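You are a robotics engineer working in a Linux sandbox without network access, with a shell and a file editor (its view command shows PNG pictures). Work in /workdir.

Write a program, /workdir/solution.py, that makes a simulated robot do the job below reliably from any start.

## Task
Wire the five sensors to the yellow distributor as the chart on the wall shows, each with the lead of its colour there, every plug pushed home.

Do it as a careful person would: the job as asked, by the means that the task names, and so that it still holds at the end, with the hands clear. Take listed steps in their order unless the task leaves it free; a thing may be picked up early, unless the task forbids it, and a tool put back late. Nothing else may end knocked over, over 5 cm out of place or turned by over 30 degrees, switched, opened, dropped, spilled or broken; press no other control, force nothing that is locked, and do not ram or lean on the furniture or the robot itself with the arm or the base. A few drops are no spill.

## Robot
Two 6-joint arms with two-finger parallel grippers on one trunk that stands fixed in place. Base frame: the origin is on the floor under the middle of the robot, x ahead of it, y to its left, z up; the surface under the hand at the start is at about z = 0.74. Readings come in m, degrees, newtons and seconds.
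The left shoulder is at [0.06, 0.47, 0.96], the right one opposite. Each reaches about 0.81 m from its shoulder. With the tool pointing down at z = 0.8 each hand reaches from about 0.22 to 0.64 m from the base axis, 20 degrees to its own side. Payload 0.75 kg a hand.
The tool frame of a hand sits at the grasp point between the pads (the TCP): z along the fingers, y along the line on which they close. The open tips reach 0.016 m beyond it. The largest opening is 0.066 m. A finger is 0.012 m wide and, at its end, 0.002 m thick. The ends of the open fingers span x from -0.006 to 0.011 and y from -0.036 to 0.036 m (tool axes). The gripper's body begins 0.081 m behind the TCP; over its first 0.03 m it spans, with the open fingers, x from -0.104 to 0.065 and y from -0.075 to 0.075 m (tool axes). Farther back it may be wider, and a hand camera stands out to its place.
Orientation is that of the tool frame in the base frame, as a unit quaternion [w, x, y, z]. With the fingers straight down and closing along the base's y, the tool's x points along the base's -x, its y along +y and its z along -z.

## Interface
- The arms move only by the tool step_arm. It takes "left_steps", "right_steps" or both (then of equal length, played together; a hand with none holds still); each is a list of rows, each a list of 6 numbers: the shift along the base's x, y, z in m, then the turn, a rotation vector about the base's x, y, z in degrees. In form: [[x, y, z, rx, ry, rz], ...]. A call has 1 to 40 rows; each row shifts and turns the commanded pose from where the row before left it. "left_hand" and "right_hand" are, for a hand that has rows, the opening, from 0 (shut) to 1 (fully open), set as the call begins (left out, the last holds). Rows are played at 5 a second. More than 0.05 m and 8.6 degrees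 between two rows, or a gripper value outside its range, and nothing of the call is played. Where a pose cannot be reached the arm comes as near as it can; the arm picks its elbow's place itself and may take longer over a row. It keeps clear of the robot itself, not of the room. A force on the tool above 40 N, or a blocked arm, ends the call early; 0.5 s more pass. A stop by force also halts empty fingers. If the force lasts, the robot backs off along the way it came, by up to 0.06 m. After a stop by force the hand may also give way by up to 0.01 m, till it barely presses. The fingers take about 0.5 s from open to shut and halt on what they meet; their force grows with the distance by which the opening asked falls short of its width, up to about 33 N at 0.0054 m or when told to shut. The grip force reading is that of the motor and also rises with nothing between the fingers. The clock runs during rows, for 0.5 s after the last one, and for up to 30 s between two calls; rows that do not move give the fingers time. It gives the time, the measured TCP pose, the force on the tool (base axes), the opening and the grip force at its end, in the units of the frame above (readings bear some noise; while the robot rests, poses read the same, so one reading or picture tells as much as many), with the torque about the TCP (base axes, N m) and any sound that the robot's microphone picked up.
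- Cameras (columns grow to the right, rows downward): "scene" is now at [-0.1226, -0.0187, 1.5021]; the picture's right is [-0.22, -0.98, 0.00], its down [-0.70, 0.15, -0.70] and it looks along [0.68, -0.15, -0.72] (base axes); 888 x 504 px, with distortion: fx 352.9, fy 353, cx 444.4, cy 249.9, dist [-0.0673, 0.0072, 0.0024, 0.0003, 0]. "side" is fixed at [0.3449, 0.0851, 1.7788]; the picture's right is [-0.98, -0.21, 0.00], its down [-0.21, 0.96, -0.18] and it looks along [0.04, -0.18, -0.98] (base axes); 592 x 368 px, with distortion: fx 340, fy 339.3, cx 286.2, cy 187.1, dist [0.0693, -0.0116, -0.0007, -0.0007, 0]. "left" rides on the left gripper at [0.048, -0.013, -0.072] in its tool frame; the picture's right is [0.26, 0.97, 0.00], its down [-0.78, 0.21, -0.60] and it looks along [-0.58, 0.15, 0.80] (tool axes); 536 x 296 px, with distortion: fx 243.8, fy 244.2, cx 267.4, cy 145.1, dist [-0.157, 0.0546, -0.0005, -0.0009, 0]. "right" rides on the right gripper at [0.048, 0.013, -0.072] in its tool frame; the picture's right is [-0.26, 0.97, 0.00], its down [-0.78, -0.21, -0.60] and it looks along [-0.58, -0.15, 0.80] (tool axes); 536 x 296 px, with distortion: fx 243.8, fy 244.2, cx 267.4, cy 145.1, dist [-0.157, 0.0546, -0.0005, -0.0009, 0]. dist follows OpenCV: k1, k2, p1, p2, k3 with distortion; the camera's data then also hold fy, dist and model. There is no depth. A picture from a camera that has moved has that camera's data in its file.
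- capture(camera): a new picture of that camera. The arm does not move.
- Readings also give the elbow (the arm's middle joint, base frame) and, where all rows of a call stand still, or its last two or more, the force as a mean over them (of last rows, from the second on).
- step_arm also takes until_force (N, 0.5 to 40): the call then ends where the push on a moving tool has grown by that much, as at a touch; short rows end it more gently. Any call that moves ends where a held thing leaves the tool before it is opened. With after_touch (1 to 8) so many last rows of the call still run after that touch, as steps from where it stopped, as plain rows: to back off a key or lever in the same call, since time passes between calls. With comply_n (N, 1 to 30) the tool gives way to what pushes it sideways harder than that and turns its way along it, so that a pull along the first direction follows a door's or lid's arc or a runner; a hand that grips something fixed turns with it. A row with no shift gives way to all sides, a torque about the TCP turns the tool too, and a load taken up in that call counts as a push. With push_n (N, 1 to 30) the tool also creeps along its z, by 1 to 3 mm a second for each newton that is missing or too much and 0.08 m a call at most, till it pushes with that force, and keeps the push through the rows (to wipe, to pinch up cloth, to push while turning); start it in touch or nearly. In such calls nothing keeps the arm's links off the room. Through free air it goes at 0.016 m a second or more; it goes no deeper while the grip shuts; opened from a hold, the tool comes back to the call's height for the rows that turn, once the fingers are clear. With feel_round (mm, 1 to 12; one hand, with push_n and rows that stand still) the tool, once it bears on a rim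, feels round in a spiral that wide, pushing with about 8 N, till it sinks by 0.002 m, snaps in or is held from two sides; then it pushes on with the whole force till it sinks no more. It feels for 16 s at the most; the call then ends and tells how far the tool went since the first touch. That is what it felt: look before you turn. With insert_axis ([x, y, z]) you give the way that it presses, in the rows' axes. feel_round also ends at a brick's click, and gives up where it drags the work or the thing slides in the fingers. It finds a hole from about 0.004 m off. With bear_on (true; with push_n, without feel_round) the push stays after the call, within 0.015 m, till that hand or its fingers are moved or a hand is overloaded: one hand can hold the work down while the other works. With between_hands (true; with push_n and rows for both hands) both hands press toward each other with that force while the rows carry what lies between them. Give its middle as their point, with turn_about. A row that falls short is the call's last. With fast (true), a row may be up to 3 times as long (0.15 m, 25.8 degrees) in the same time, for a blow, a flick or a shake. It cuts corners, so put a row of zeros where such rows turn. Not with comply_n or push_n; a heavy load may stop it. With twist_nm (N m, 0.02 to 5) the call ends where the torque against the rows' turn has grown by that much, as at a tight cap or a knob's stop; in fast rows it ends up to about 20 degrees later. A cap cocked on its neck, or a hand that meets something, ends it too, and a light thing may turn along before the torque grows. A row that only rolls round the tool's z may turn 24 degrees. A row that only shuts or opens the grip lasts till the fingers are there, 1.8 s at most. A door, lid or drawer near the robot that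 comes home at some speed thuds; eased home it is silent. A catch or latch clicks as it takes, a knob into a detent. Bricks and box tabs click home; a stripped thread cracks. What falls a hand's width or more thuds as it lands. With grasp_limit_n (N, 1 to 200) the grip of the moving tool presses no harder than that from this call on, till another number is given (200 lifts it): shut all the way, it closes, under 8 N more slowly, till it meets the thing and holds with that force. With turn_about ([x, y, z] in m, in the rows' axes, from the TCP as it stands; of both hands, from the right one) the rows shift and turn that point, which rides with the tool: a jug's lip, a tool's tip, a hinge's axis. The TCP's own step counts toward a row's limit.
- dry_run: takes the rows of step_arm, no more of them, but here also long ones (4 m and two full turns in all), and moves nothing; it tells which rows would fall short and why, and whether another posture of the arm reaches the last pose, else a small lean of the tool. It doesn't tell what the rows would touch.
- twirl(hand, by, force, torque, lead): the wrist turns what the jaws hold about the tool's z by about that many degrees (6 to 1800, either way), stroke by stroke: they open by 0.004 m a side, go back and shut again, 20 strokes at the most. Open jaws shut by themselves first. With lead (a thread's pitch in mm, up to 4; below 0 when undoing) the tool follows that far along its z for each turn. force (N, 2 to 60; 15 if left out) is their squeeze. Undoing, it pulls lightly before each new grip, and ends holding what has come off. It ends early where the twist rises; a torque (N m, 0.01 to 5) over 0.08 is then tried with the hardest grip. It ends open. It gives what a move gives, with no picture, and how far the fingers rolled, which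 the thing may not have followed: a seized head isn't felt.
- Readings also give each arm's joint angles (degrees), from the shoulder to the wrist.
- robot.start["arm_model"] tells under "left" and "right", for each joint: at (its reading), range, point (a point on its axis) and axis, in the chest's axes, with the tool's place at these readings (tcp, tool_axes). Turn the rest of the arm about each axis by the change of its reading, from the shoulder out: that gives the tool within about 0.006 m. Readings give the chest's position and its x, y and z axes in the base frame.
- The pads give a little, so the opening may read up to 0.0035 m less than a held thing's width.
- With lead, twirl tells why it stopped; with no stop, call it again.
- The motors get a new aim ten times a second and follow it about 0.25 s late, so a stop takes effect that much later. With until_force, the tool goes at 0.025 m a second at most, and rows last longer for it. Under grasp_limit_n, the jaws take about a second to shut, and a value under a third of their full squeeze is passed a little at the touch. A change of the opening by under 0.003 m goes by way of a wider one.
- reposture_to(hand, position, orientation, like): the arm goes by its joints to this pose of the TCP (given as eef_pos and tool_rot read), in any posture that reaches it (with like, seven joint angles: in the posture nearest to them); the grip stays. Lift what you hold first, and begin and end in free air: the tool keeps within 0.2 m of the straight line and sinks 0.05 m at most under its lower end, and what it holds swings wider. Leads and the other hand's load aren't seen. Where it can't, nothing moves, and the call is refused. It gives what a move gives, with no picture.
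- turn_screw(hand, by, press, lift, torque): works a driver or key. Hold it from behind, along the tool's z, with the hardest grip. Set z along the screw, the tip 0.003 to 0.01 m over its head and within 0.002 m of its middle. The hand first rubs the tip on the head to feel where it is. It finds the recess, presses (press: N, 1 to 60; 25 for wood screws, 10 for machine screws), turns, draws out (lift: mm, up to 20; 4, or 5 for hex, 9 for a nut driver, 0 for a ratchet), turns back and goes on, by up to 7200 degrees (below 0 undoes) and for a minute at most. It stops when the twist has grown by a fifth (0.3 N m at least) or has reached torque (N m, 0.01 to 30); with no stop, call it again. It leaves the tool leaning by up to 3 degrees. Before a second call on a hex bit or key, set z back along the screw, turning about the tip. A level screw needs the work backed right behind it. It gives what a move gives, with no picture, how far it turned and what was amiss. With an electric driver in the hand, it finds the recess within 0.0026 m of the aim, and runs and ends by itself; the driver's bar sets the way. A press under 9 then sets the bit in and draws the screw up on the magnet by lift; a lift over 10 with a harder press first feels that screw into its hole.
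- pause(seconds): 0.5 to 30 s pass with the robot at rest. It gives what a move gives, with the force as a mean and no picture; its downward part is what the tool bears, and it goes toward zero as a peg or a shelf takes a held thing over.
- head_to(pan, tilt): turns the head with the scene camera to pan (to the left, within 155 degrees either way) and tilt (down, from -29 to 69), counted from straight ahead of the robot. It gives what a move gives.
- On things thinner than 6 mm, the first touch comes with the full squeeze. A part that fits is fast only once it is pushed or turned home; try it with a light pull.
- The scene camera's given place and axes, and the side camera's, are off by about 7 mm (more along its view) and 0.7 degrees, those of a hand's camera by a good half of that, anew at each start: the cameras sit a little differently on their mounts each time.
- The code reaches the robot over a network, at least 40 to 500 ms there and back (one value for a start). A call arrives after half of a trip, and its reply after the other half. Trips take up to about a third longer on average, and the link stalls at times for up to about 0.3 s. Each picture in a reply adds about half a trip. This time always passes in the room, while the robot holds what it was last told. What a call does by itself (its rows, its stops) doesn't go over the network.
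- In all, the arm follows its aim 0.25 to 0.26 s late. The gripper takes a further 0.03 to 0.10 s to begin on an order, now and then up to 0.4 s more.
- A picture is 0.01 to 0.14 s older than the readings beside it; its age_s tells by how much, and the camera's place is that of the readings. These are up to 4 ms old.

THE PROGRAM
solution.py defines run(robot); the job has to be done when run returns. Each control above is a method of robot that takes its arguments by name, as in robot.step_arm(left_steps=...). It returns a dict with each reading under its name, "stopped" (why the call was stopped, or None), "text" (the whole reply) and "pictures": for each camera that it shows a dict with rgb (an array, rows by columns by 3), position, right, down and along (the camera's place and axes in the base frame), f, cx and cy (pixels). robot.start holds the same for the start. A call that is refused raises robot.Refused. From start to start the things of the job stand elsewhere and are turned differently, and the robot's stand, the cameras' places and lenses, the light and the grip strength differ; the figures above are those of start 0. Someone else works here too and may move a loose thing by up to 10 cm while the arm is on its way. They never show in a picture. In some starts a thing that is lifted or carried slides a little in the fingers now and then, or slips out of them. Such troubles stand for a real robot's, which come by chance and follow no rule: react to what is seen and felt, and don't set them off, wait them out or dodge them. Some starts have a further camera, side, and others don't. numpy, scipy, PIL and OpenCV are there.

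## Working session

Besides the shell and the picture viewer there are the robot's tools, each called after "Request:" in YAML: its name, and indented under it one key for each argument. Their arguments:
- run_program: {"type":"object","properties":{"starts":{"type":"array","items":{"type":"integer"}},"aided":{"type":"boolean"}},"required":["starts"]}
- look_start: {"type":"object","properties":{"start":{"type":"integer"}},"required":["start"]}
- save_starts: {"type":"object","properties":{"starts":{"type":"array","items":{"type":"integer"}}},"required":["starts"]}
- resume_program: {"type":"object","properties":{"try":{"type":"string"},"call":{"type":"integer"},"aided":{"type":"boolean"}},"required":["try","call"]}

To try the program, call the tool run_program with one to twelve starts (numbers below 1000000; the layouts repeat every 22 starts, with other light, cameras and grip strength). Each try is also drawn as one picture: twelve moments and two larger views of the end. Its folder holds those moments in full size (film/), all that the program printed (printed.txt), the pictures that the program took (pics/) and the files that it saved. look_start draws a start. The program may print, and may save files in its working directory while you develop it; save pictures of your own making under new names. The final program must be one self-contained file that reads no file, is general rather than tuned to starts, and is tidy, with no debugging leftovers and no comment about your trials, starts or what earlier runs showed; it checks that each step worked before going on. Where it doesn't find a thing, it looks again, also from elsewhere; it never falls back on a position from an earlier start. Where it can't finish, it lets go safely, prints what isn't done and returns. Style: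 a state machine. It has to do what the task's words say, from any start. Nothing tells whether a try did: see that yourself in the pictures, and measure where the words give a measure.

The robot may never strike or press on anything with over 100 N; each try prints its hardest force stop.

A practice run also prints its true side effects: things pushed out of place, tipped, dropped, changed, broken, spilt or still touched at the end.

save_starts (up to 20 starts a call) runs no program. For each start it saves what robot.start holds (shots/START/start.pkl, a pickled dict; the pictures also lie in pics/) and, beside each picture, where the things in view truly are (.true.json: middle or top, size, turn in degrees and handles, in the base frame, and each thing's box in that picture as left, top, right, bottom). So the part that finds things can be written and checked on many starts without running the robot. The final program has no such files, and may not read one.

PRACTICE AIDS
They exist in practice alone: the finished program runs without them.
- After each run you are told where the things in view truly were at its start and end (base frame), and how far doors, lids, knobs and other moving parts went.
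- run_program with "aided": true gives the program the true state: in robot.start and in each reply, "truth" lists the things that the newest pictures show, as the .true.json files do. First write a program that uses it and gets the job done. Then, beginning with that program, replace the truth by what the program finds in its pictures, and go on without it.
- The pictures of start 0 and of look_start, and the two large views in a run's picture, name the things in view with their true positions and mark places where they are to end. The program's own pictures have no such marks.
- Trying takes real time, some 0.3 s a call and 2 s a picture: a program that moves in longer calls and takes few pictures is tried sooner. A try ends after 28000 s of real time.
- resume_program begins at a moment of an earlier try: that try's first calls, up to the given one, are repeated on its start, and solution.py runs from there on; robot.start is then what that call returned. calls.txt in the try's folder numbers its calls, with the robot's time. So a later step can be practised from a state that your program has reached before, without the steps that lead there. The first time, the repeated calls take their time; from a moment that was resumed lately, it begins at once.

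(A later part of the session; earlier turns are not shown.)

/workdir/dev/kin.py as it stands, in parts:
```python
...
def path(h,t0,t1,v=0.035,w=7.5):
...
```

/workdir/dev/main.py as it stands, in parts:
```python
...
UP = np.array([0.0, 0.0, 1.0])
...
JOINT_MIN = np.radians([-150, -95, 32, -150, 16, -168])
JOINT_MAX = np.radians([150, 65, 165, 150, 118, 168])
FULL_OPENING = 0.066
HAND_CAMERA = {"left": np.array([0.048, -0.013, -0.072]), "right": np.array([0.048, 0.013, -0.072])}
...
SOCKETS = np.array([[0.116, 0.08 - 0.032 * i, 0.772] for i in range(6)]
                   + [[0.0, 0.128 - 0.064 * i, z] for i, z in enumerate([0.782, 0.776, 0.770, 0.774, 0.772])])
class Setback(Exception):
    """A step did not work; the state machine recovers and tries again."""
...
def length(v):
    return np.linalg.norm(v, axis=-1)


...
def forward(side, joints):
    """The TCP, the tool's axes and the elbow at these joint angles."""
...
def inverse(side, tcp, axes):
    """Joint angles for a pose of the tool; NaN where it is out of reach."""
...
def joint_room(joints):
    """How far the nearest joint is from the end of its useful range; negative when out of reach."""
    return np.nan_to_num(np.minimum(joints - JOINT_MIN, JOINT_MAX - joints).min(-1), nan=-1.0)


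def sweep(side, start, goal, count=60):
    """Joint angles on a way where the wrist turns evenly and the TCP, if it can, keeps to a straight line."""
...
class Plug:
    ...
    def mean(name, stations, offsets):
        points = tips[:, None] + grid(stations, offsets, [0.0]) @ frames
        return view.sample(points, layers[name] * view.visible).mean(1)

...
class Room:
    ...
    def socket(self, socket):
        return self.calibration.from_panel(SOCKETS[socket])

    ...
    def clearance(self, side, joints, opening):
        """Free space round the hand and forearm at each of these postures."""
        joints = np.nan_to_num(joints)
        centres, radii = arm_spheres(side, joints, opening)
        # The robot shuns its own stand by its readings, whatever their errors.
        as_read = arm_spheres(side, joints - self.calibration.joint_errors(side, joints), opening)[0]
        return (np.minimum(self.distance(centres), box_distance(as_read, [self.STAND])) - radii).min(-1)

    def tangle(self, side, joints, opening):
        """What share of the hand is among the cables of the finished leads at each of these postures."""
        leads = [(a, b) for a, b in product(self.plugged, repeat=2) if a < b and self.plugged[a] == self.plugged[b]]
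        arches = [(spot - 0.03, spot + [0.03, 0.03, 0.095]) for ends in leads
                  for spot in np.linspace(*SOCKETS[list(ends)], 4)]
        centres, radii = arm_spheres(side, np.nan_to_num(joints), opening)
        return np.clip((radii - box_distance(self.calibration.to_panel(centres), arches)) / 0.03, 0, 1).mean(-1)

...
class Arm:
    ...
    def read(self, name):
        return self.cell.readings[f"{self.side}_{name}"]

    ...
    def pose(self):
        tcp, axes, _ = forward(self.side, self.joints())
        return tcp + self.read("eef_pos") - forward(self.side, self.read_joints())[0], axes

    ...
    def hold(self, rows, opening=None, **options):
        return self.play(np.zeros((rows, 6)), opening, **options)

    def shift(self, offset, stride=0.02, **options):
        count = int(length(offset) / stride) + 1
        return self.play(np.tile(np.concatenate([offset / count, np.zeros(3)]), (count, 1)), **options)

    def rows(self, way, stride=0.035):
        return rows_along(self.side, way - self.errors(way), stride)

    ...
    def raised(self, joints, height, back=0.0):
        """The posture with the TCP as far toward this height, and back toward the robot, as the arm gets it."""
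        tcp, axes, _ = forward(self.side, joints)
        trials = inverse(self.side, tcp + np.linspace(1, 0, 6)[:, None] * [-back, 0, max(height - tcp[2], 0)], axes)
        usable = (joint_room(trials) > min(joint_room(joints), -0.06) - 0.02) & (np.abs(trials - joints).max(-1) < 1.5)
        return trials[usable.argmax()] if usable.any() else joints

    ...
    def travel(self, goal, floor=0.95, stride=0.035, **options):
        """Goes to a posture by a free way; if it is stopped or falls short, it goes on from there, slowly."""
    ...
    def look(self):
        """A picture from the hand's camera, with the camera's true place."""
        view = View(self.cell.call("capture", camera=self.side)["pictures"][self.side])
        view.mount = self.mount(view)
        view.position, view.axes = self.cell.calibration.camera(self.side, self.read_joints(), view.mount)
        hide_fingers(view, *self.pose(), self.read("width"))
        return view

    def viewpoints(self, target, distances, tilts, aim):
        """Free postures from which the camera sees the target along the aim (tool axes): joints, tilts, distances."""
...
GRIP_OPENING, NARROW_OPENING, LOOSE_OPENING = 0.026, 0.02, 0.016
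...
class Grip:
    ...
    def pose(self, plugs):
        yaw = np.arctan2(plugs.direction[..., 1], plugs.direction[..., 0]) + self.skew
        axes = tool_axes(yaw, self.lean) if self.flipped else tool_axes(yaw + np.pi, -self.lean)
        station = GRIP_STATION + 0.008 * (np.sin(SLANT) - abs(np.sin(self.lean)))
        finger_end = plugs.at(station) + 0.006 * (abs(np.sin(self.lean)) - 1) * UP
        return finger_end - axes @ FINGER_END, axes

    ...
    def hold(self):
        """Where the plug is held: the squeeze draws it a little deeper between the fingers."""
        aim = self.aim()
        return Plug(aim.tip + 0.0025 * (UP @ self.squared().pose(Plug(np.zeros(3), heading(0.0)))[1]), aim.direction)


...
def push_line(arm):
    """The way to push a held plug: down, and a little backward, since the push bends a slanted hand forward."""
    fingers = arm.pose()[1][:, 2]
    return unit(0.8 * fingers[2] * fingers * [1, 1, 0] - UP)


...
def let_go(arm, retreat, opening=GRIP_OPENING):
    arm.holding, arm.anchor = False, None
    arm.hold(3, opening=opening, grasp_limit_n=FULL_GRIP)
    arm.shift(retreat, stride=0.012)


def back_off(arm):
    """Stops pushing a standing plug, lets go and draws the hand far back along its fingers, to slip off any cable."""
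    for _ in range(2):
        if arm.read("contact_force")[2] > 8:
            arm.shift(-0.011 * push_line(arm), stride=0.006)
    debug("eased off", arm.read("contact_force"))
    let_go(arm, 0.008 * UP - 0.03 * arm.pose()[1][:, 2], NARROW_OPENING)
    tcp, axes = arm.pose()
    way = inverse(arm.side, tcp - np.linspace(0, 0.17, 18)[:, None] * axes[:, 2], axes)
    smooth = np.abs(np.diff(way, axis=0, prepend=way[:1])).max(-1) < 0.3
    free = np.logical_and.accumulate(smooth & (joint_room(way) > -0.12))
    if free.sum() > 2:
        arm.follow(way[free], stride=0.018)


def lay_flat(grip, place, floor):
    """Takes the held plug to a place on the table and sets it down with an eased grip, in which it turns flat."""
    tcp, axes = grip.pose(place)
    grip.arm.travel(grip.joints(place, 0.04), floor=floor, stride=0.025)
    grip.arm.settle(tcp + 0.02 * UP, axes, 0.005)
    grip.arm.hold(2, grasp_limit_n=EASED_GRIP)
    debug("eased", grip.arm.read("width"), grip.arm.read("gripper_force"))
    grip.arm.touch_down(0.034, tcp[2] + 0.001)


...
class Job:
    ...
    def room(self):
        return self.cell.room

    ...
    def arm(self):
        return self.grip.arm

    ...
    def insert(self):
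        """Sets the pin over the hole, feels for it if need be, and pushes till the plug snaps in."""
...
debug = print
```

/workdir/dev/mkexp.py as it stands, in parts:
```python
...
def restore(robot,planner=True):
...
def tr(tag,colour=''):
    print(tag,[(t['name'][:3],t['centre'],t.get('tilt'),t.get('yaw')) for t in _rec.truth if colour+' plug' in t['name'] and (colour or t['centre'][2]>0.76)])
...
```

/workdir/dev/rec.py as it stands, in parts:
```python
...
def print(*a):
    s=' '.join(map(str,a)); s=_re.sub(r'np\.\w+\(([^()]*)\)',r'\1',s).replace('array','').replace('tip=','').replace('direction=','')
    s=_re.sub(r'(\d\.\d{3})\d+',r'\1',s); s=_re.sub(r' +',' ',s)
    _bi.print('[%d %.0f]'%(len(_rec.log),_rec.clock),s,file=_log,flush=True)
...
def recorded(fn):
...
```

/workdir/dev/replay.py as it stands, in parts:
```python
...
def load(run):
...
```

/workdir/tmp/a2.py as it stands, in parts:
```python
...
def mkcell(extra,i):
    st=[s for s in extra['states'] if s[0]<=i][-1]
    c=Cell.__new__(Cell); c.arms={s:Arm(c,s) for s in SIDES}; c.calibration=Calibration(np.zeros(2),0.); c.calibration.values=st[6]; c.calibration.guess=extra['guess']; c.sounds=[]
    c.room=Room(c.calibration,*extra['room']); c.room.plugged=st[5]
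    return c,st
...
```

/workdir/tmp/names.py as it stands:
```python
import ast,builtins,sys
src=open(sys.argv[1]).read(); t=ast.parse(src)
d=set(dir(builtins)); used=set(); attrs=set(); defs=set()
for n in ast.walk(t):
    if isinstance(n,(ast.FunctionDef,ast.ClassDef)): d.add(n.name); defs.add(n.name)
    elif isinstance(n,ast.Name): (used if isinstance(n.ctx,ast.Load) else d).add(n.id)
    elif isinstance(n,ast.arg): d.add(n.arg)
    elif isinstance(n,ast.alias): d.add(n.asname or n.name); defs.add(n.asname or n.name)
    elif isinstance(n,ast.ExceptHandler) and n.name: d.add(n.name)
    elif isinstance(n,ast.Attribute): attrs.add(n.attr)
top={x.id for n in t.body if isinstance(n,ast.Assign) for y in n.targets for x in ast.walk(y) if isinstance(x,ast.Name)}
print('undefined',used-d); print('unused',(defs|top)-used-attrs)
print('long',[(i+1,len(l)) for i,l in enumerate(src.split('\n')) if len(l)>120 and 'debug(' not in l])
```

```bash
cd /workdir; cat runs/029_start73/log.txt | cut -c1-170; ls runs/029_start73/pics/*.png | tail -14; cat > tmp/m1.py <<'E'
import sys,glob,cv2,numpy as np,os
run=sys.argv[1]; n=int(sys.argv[2])
fs=sorted(glob.glob(f'/workdir/runs/{run}/pics/*.png'),key=lambda f:int(os.path.basename(f).split('_')[0]))[-n:]
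ims=[]
for f in fs:
    im=cv2.resize((255*(cv2.imread(f)/255)**.7).astype(np.uint8),(536,296)); cv2.putText(im,os.path.basename(f),(2,14),0,.5,(0,0,255)); ims.append(im)
ims+=[ims[0]*0]*(-len(ims)%3)
cv2.imwrite('/workdir/tmp/v.png',np.vstack([np.hstack(ims[k:k+3]) for k in range(0,len(ims),3)]))
E
python tmp/m1.py 029_start73 9
```

```text
[0 0] restored 028_start73/202 0.000
[0 0] eye [0.47 0.093 1.067] [0.467 0.053 0.989]
[3 388] top [('gre', [0.484, 0.008, 0.785], 2, -144.0), ('gre', [0.369, -0.104, 0.787], 0, -90.0)]
[3 388]  [0.486 0.003 0.794] [-0.6, -1.8, -0.4] [ 37. 53. 78. 92. 35. -120.]
[3 388] eye [0.256 0.019 0.99 ] [ 0.33 -0.008 0.951]
[6 394] side [('gre', [0.484, 0.008, 0.785], 2, -144.0), ('gre', [0.369, -0.104, 0.787], 0, -90.0)]
[6 394]  [0.487 0.003 0.795] [-0.5, -0.6, -0.6] [ 37. 53. 78. 92. 35. -120.]
[8 395] back30 [('gre', [0.484, 0.007, 0.786], 4, -146.0), ('gre', [0.369, -0.104, 0.787], 0, -90.0)]
[8 395]  [ 0.479 -0.034 0.789] [7.0, 7.1, -6.2] [ 35. 49. 86. 91. 36. -121.]
[10 397] back 0 False [('gre', [0.484, 0.007, 0.786], 3, -146.0), ('gre', [0.369, -0.104, 0.787], 1, -90.0)]
[10 397]  [ 0.474 -0.06 0.809] [7.1, 5.8, -6.5] [ 32. 44. 92. 90. 38. -123.]
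[12 399] back 1 False [('gre', [0.484, 0.007, 0.786], 5, -146.0), ('gre', [0.369, -0.106, 0.788], 7, -90.0)]
[12 399]  [ 0.465 -0.086 0.822] [8.6, 8.7, -11.1] [ 30. 39. 98. 89. 40. -124.]
[14 401] back 2 True [('gre', [0.483, 0.004, 0.786], 13, -147.0), ('gre', [0.369, -0.108, 0.788], 13, -90.0)]
[14 401]  [ 0.453 -0.092 0.821] [-4.1, 0.2, -1.0] [ 30. 38. 100. 88. 41. -124.]
[18 404] forward [('gre', [0.484, 0.006, 0.787], 5, -147.0), ('gre', [0.369, -0.105, 0.789], 4, -90.0)]
[18 404]  [ 0.465 -0.058 0.811] [-6.9, -5.0, 3.9] [ 33. 43. 93. 88. 38. -121.]
[20 408] aside [('gre', [0.484, 0.007, 0.787], 4, -147.0), ('gre', [0.369, -0.105, 0.789], 4, -90.0)]
[20 408]  [ 0.496 -0.058 0.81 ] [-7.3, -3.4, 3.7] [ 31. 47. 84. 81. 41. -148.]
[22 410] back 0 True [('gre', [0.485, 0.007, 0.787], 4, -147.0), ('gre', [0.369, -0.105, 0.789], 4, -90.0)]
[22 410]  [ 0.498 -0.065 0.81 ] [-6.1, -3.0, 2.6] [ 30. 47. 85. 81. 41. -148.]
[22 410] END
[22 410] wall 50 cpu 1
runs/029_start73/pics/240_left.png
runs/029_start73/pics/243_left.png
runs/029_start73/pics/246_left.png
runs/029_start73/pics/248_left.png
runs/029_start73/pics/250_left.png
runs/029_start73/pics/252_left.png
runs/029_start73/pics/254_scene.png
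runs/029_start73/pics/256_left.png
runs/029_start73/pics/258_left.png
runs/029_start73/pics/260_left.png
```

View /workdir/tmp/v.png

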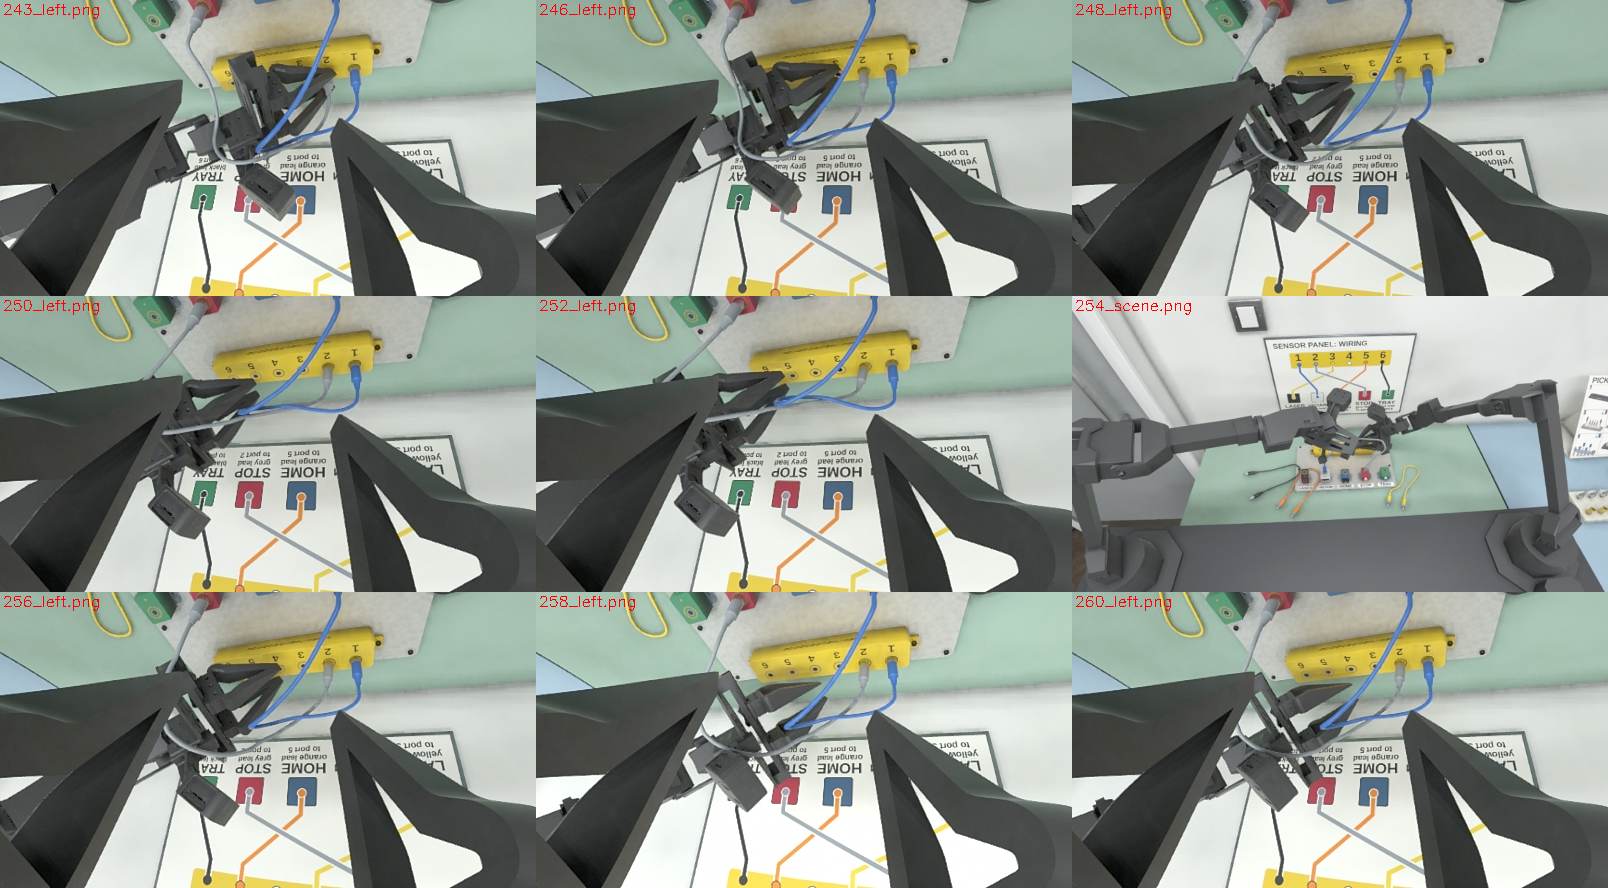

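```bash
cd /workdir; python - <<'E'
import cv2,numpy as np
ims=[]
for f,(x,y) in (('240',(130,0)),('243',(130,0)),('246',(130,0)),('256',(110,0)),('258',(110,0)),('260',(110,0))):
    im=(255*(cv2.imread(f'/workdir/runs/029_start73/pics/{f}_left.png')/255)**.55).astype(np.uint8)[y:y+250,x:x+270][::-1,::-1]
    im=cv2.resize(im,None,fx=2,fy=2,interpolation=cv2.INTER_CUBIC); cv2.putText(im,f,(2,14),0,.5,(0,0,255)); ims.append(im)
cv2.imwrite('tmp/v.png',np.vstack([np.hstack(ims[:3]),np.hstack(ims[3:])]))
E
```

```text
(no output)
```

View /workdir/tmp/v.png

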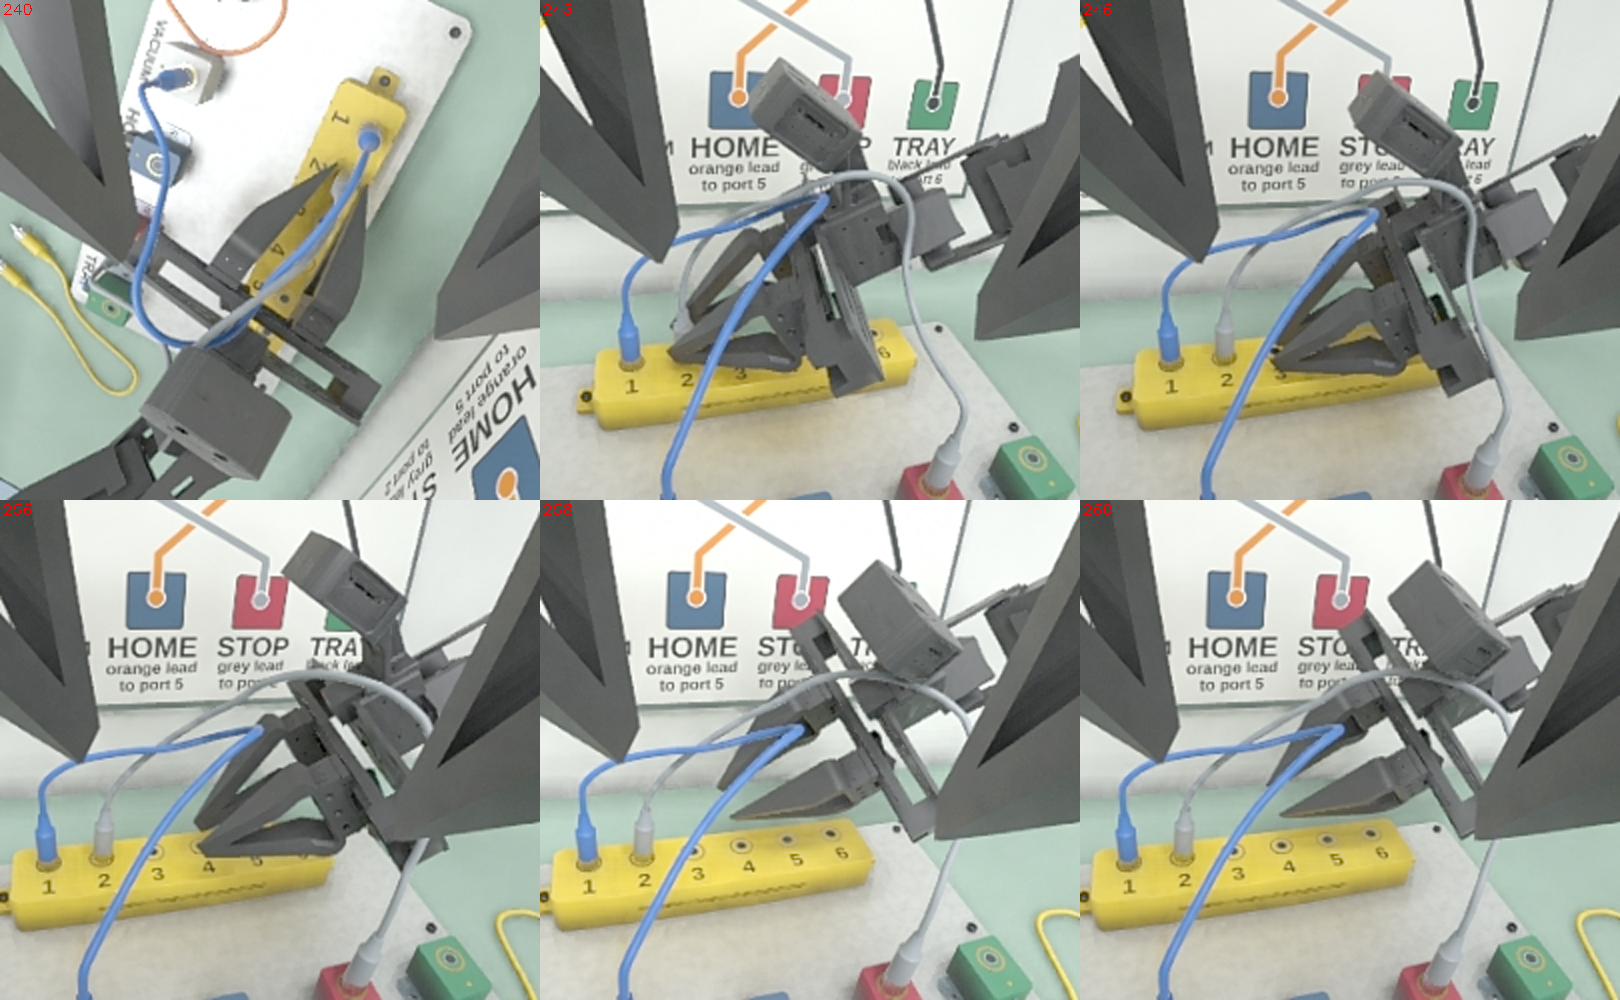

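```bash
cd /workdir; export OMP_NUM_THREADS=1; cat tmp/ed.py; cat > tmp/e30.py <<'E'
import sys; sys.path.insert(0,'/workdir/tmp')
from ed import *
import re
p='/workdir/src/4_motion.py'; s=open(p).read()
old='''    def tangle(self, side, joints, opening):
        """What share of the hand is among the cables of the finished leads at each of these postures."""
        leads = [(a, b) for a, b in product(self.plugged, repeat=2) if a < b and self.plugged[a] == self.plugged[b]]
        arches = [(spot - 0.03, spot + [0.03, 0.03, 0.095]) for ends in leads
                  for spot in np.linspace(*SOCKETS[list(ends)], 4)]
'''
new='''    def leads(self):
        """The pairs of sockets that finished leads join."""
        return [[a, b] for a, b in product(self.plugged, repeat=2) if a < b and self.plugged[a] == self.plugged[b]]

    def tangle(self, side, joints, opening):
        """What share of the hand is among the cables of the finished leads at each of these postures."""
        arches = [(spot - 0.03, spot + [0.03, 0.03, 0.095]) for ends in self.leads()
                  for spot in np.linspace(*SOCKETS[ends], 4)]
'''
assert old in s; open(p,'w').write(s.replace(old,new))
p='/workdir/src/5_skills.py'; s=open(p).read()
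a=s.index('def back_off(arm):'); b=s.index('def lay_flat(')
new='''def straight_way(arm, offset, roll=0.0):
    """Postures in which the hand moves by the offset and rolls about its fingers, as far as the joints allow."""
    tcp, axes = arm.pose()
    share = np.linspace(0, 1, 18)
    way = inverse(arm.side, tcp + share[:, None] * offset, axes)
    way[:, 5] += share * np.clip(roll, *np.sort([0, JOINT_MIN[5] - way[0, 5], JOINT_MAX[5] - way[0, 5]])[::2])
    smooth = np.abs(np.diff(way, axis=0, prepend=way[:1])).max(-1) < 0.3
    return way[np.logical_and.accumulate(smooth & (joint_room(way) > -0.12))]


def sidesteps(arm):
    """To which sides, along the tool's y, the hand should try to step (0 for none) before it draws back from a plug.

    A cable that is plugged in behind the hand may arch over its rail, which then has to leave the arch sideways.
    """
    room, (tcp, axes) = arm.cell.room, arm.pose()
    leads = [(room.socket(ends) + 0.037 * UP - tcp) @ axes for ends in room.leads()]
    behind, aside = max([(-ends[:, 2].min(), ends[:, 1].mean()) for ends in leads if abs(ends[:, 1].mean()) < 0.1],
                        default=(0.0, 0.0))
    away = -1 if aside > 0 else 1
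    debug("behind", behind, aside)
    return (away, -away, 0) if behind > 0.085 else (0, away, -away)


def step_aside(arm, side):
    """Moves the hand to this side as far as there is room, and dips the end of its rail that follows."""
    way = straight_way(arm, 0.07 * side * arm.pose()[1][:, 1] + 0.015 * UP, np.radians(45) * side)
    if len(way) > 2:
        space = arm.cell.room.clearance(arm.side, way, NARROW_OPENING)
        free = np.logical_and.accumulate(space > min(space[0] - 0.002, 0.006))
        debug("step aside", side, free.sum(), len(way))
        arm.play(arm.rows(way[free], 0.015))


def draw_back(arm):
    """Draws the hand far back along its fingers, to slip off any cable; tells whether nothing held it."""
    way = straight_way(arm, -0.17 * arm.pose()[1][:, 2])
    # The force is watched once the joints' friction has turned to the new direction.
    return not (len(way) > 2 and arm.play(arm.rows(way[:5], 0.018))
                or len(way) > 6 and arm.play(arm.rows(way[4:], 0.018), until_force=12))


def back_off(arm):
    """Stops pushing a standing plug, lets go and takes the hand out from among the cables."""
    for _ in range(2):
        if arm.read("contact_force")[2] > 8:
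            arm.shift(-0.011 * push_line(arm), stride=0.006)
    debug("eased off", arm.read("contact_force"))
    sides = sidesteps(arm)
    let_go(arm, 0.008 * UP - 0.03 * arm.pose()[1][:, 2], NARROW_OPENING)
    start = arm.raised(arm.joints(), arm.pose()[0][2] + 0.01)
    for side in sides:
        if side:
            step_aside(arm, side)
        if draw_back(arm):
            return
        debug("held back", arm.pose()[0], arm.read("contact_force"))
        arm.play(arm.rows(sweep(arm.side, arm.joints(), start), 0.015))
    raise Setback(f"the {arm.side} hand is caught in a cable")


'''
open(p,'w').write(s[:a]+new+s[b:])
E
python tmp/e30.py; cat > dev/exp8.py <<'E'
WALL_LIMIT=400
def exp(robot):
    job=restore(robot,False); c=job.cell; arm=c.arms['right']; eye=c.arms['left']; c.room.plugged[1]='grey'
    tcp,axes=arm.pose(); target=tcp-0.08*axes[:,2]
    def place(want):
        joints,tilts,d=eye.viewpoints(target+[0,-0.02,0],[0.24,0.28],range(-60,61,10),(-0.36,-0.1,0.93))
        t,a,_=forward('left',joints); cam=t+a@HAND_CAMERA['left']
        k=(length(cam-want)+5*np.maximum(0.2-length(t-target),0)).argmin(); print('eye',cam[k],t[k]); eye.travel(joints[k],opening=FULL_OPENING); eye.hold(1)
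    def show(tag):
        eye.look(); tr(tag,'grey'); print('   ',arm.pose()[0],arm.read('contact_force'),np.degrees(arm.joints()).round())
    place(target+[-0.08,0.12,0.24]); show('top')
    play=arm.play
    def spy(*a,**k):
        r=play(*a,**k); show(str(r)); return r
    arm.play=spy
    back_off(arm)
    tr('end','blue')
run=recorded(exp)
E
python dev/mkexp.py exp8 028_start73/202; python tmp/names.py dev/main.py; python - <<'E'
import sys; sys.path.insert(0,'/workdir/tmp')
from a2 import *
import glob
class P:
    pass
# offline: what sidesteps would be taken at every release
from collections import Counter
C=Counter()
for d in sorted(glob.glob('runs/028*')):
    log,extra=pickle.load(open(d+'/log.pkl','rb'))
    for st in extra['states']:
        if st[1]!='release': continue
        i=st[0]; c,_=mkcell(extra,i); c.room.plugged=dict(st[5]); c.room.plugged[st[3]]=st[2]
        side='left' if 'left_steps' in log[i][1] else 'right'; arm=c.arms[side]; c.readings=log[i-1][2]
        out=[]; main.debug=lambda *a: out.append(a)
        s=sidesteps(arm)
        if s[0]:
            j=[k for k in range(i,i+5) if log[k][1].get(side+'_hand')][0]+1; c.readings=log[j][2]
            arm.play=lambda rows,**k: out.append(('rows',len(rows),rows[:,:3].sum(0).round(3),int(length(rows[:,3:].sum(0)))))
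            step_aside(arm,s[0]); print(d[9:],st[2],st[3],side,'%.3f %.3f'%out[0][1:],out[1][1:],out[2][1:])
E
```

```text
def sub(f,a,b):
    f='/workdir/src/'+f; s=open(f).read(); assert s.count(a)==1,(f,a,s.count(a)); open(f,'w').write(s.replace(a,b))
def between(f,a,z,b):
    f='/workdir/src/'+f; s=open(f).read(); assert s.count(a)==1,(f,a,s.count(a)); i=s.index(a); j=s.index(z,i+1); open(f,'w').write(s[:i]+b+s[j:])
028_start73/202 (199, 'release', 'grey', 1, 9, {7: 'blue', 0: 'blue', 9: 'grey'}) right
undefined set()
unused {'__getitem__', '__init__'}
long [(150, 123), (1294, 128), (1308, 122)]
start46 blue 0 right 0.093 -0.013 (1, np.int64(18), 18) (16, array([0.01, 0.07, 0.01]), 44)
start46 grey 1 right 0.124 0.042 (-1, np.int64(15), 18) (9, array([ 0.05, -0.01,  0.01]), 20)
start46 grey 1 right 0.128 0.038 (-1, np.int64(16), 18) (11, array([ 0.06, -0.02,  0.01]), 26)
start46 yellow 2 right 0.091 0.050 (-1, np.int64(15), 18) (11, array([ 0.05, -0.01,  0.01]), 27)
start48 blue 0 right 0.095 -0.014 (1, np.int64(18), 18) (16, array([0.01, 0.07, 0.01]), 44)
start48 grey 1 right 0.118 0.037 (-1, np.int64(15), 18) (14, array([ 0.05, -0.02,  0.01]), 37)
start48 yellow 2 right 0.085 0.051 (-1, np.int64(11), 18) (11, array([ 0.04, -0.01,  0.01]), 26)
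start49 grey 1 right 0.114 0.041 (-1, np.int64(13), 18) (12, array([ 0.05, -0.01,  0.01]), 31)
start49 yellow 2 right 0.112 0.035 (-1, np.int64(9), 18) (9, array([ 0.03, -0.01,  0.01]), 21)
start52 blue 0 right 0.093 -0.004 (1, np.int64(16), 16) (15, array([-0.01,  0.06,  0.01]), 39)
start52 grey 1 right 0.117 0.043 (-1, np.int64(1), 18) (1, array([0., 0., 0.]), 0)
start52 yellow 2 right 0.093 0.050 (-1, np.int64(15), 18) (14, array([ 0.06, -0.01,  0.01]), 36)
start52 orange 4 right 0.086 0.024 (-1, np.int64(18), 18) (16, array([-0.  , -0.07,  0.01]), 45)
start54 grey 1 right 0.109 0.048 (-1, np.int64(12), 18) (11, array([ 0.04, -0.01,  0.01]), 28)
start57 grey 1 right 0.105 0.047 (-1, np.int64(10), 18) (10, array([ 0.04, -0.01,  0.01]), 23)
start59 grey 1 right 0.112 0.048 (-1, np.int64(10), 18) (8, array([ 0.04, -0.01,  0.01]), 19)
start64 grey 1 right 0.129 0.041 (-1, np.int64(2), 18) (1, array([ 0., -0.,  0.]), 0)
start65 grey 1 right 0.105 0.039 (-1, np.int64(13), 18) (12, array([ 0.05, -0.01,  0.01]), 31)
start65 yellow 2 right 0.097 0.057 (-1, np.int64(1), 18) (1, array([0., 0., 0.]), 0)
start66 grey 1 right 0.119 0.044 (-1, np.int64(12), 18) (11, array([ 0.04, -0.01,  0.01]), 28)
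start66 yellow 2 right 0.093 0.050 (-1, np.int64(12), 18) (11, array([ 0.04, -0.01,  0.01]), 29)
start67 blue 0 left 0.085 -0.028 (1, np.int64(18), 18) (16, array([0.03, 0.07, 0.01]), 45)
start67 grey 1 right 0.108 0.048 (-1, np.int64(10), 18) (10, array([ 0.04, -0.01,  0.01]), 23)
start73 blue 0 left 0.091 -0.023 (1, np.int64(18), 18) (16, array([0.02, 0.07, 0.02]), 44)
start73 grey 1 right 0.118 0.048 (-1, np.int64(13), 18) (12, array([ 0.05, -0.01,  0.01]), 31)
start73 grey 1 right 0.106 0.049 (-1, np.int64(9), 18) (9, array([ 0.03, -0.01,  0.01]), 21)
```

Request:
resume_program:
  try: "028_start73"
  call: 202
  aided: true

```text
start 73: the program ran to its end; ended at 404 s after 13 calls; force stops 0; side effects: none; picture: runs/030_start73/film.png
truly, at the start (base frame, m): yellow lead middle [0.346, -0.24, 0.743]; yellow plug middle [0.274, -0.168, 0.746], turned -108.0 degrees; yellow plug middle [0.26, -0.212, 0.746], turned -108.0 degrees; blue lead middle [0.407, 0.21, 0.743]; blue plug middle [0.337, 0.282, 0.746], turned -122.0 degrees; blue plug middle [0.312, 0.243, 0.746], turned -122.0 degrees; orange lead middle [0.347, 0.087, 0.748]; orange plug middle [0.275, 0.154, 0.746], turned -122.0 degrees; orange plug middle [0.251, 0.115, 0.746], turned -122.0 degrees; grey lead middle [0.446, -0.401, 0.743]; grey plug middle [0.346, -0.398, 0.746], turned -78.0 degrees; grey plug middle [0.355, -0.443, 0.746], turned -78.0 degrees; black lead middle [0.505, 0.235, 0.743]; black plug middle [0.411, 0.267, 0.746], turned -95.0 degrees; black plug middle [0.407, 0.221, 0.746], turned -95.0 degrees
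truly, at the end (base frame, m): yellow lead middle [0.346, -0.24, 0.743]; yellow plug middle [0.274, -0.168, 0.746], turned -108.0 degrees; yellow plug middle [0.26, -0.212, 0.746], turned -108.0 degrees; blue lead middle [0.444, 0.006, 0.869]; blue plug middle [0.369, 0.024, 0.789], turned -89.0 degrees; blue plug middle [0.485, 0.04, 0.785], turned 29.0 degrees; orange lead middle [0.348, 0.088, 0.747]; orange plug middle [0.279, 0.16, 0.746], turned -123.0 degrees; orange plug middle [0.251, 0.115, 0.746], turned -122.0 degrees; grey lead middle [0.447, -0.063, 0.865]; grey plug middle [0.484, 0.007, 0.786], turned -146.0 degrees; grey plug middle [0.369, -0.104, 0.787], turned -90.0 degrees; black lead middle [0.386, 0.168, 0.745]; black plug middle [0.399, 0.274, 0.746], turned -172.0 degrees; black plug middle [0.31, 0.242, 0.746], turned -149.0 degrees
```

```bash
cd /workdir; cat runs/030_start73/log.txt | cut -c1-170; ls runs/030_start73/pics/*.png | tail -7; python tmp/m1.py 030_start73 6
```

```text
[0 0] restored 028_start73/202 0.000
[0 0] eye [0.399 0.03 1.08 ] [0.407 0.003 0.997]
[3 390] top [('gre', [0.484, 0.008, 0.785], 2, -144.0), ('gre', [0.369, -0.104, 0.787], 0, -90.0)]
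[3 390]  [0.487 0.003 0.795] [-0.4, -1.0, -0.2] [ 37. 53. 78. 92. 35. -120.]
[3 390] eased off [-0.4, -1.0, -0.2]
[3 390] behind 0.114 0.048
[5 392] False [('gre', [0.484, 0.008, 0.785], 2, -144.0), ('gre', [0.369, -0.104, 0.787], 0, -90.0)]
[5 392]  [0.487 0.003 0.795] [-0.8, -1.0, -1.2] [ 37. 53. 78. 92. 35. -120.]
[7 393] False [('gre', [0.484, 0.007, 0.786], 3, -146.0), ('gre', [0.369, -0.104, 0.787], 0, -90.0)]
[7 393]  [ 0.48 -0.033 0.789] [8.2, 5.9, -6.8] [ 35. 49. 86. 91. 36. -121.]
[7 393] step aside -1 12 18
[9 396] False [('gre', [0.484, 0.007, 0.786], 3, -146.0), ('gre', [0.369, -0.104, 0.787], 0, -90.0)]
[9 396]  [ 0.523 -0.04 0.809] [-8.6, -4.9, 4.1] [ 31. 52. 75. 79. 41. -138.]
[11 398] False [('gre', [0.484, 0.007, 0.786], 3, -146.0), ('gre', [0.369, -0.104, 0.787], 0, -90.0)]
[11 398]  [ 0.519 -0.071 0.82 ] [8.9, 5.3, -5.4] [ 28. 47. 81. 79. 43. -141.]
[13 404] False [('gre', [0.484, 0.007, 0.786], 3, -146.0), ('gre', [0.369, -0.104, 0.787], 0, -90.0)]
[13 404]  [ 0.507 -0.177 0.898] [9.1, 2.3, -4.0] [ 17. 30. 97. 73. 52. -142.]
[13 404] end [('blu', [0.369, 0.024, 0.789], 1, -89.0), ('blu', [0.485, 0.04, 0.785], 0, 29.0)]
[13 404] END
[13 404] wall 52 cpu 0
runs/030_start73/pics/241_left.png
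runs/030_start73/pics/243_left.png
runs/030_start73/pics/245_left.png
runs/030_start73/pics/247_left.png
runs/030_start73/pics/249_left.png
runs/030_start73/pics/252_left.png
```

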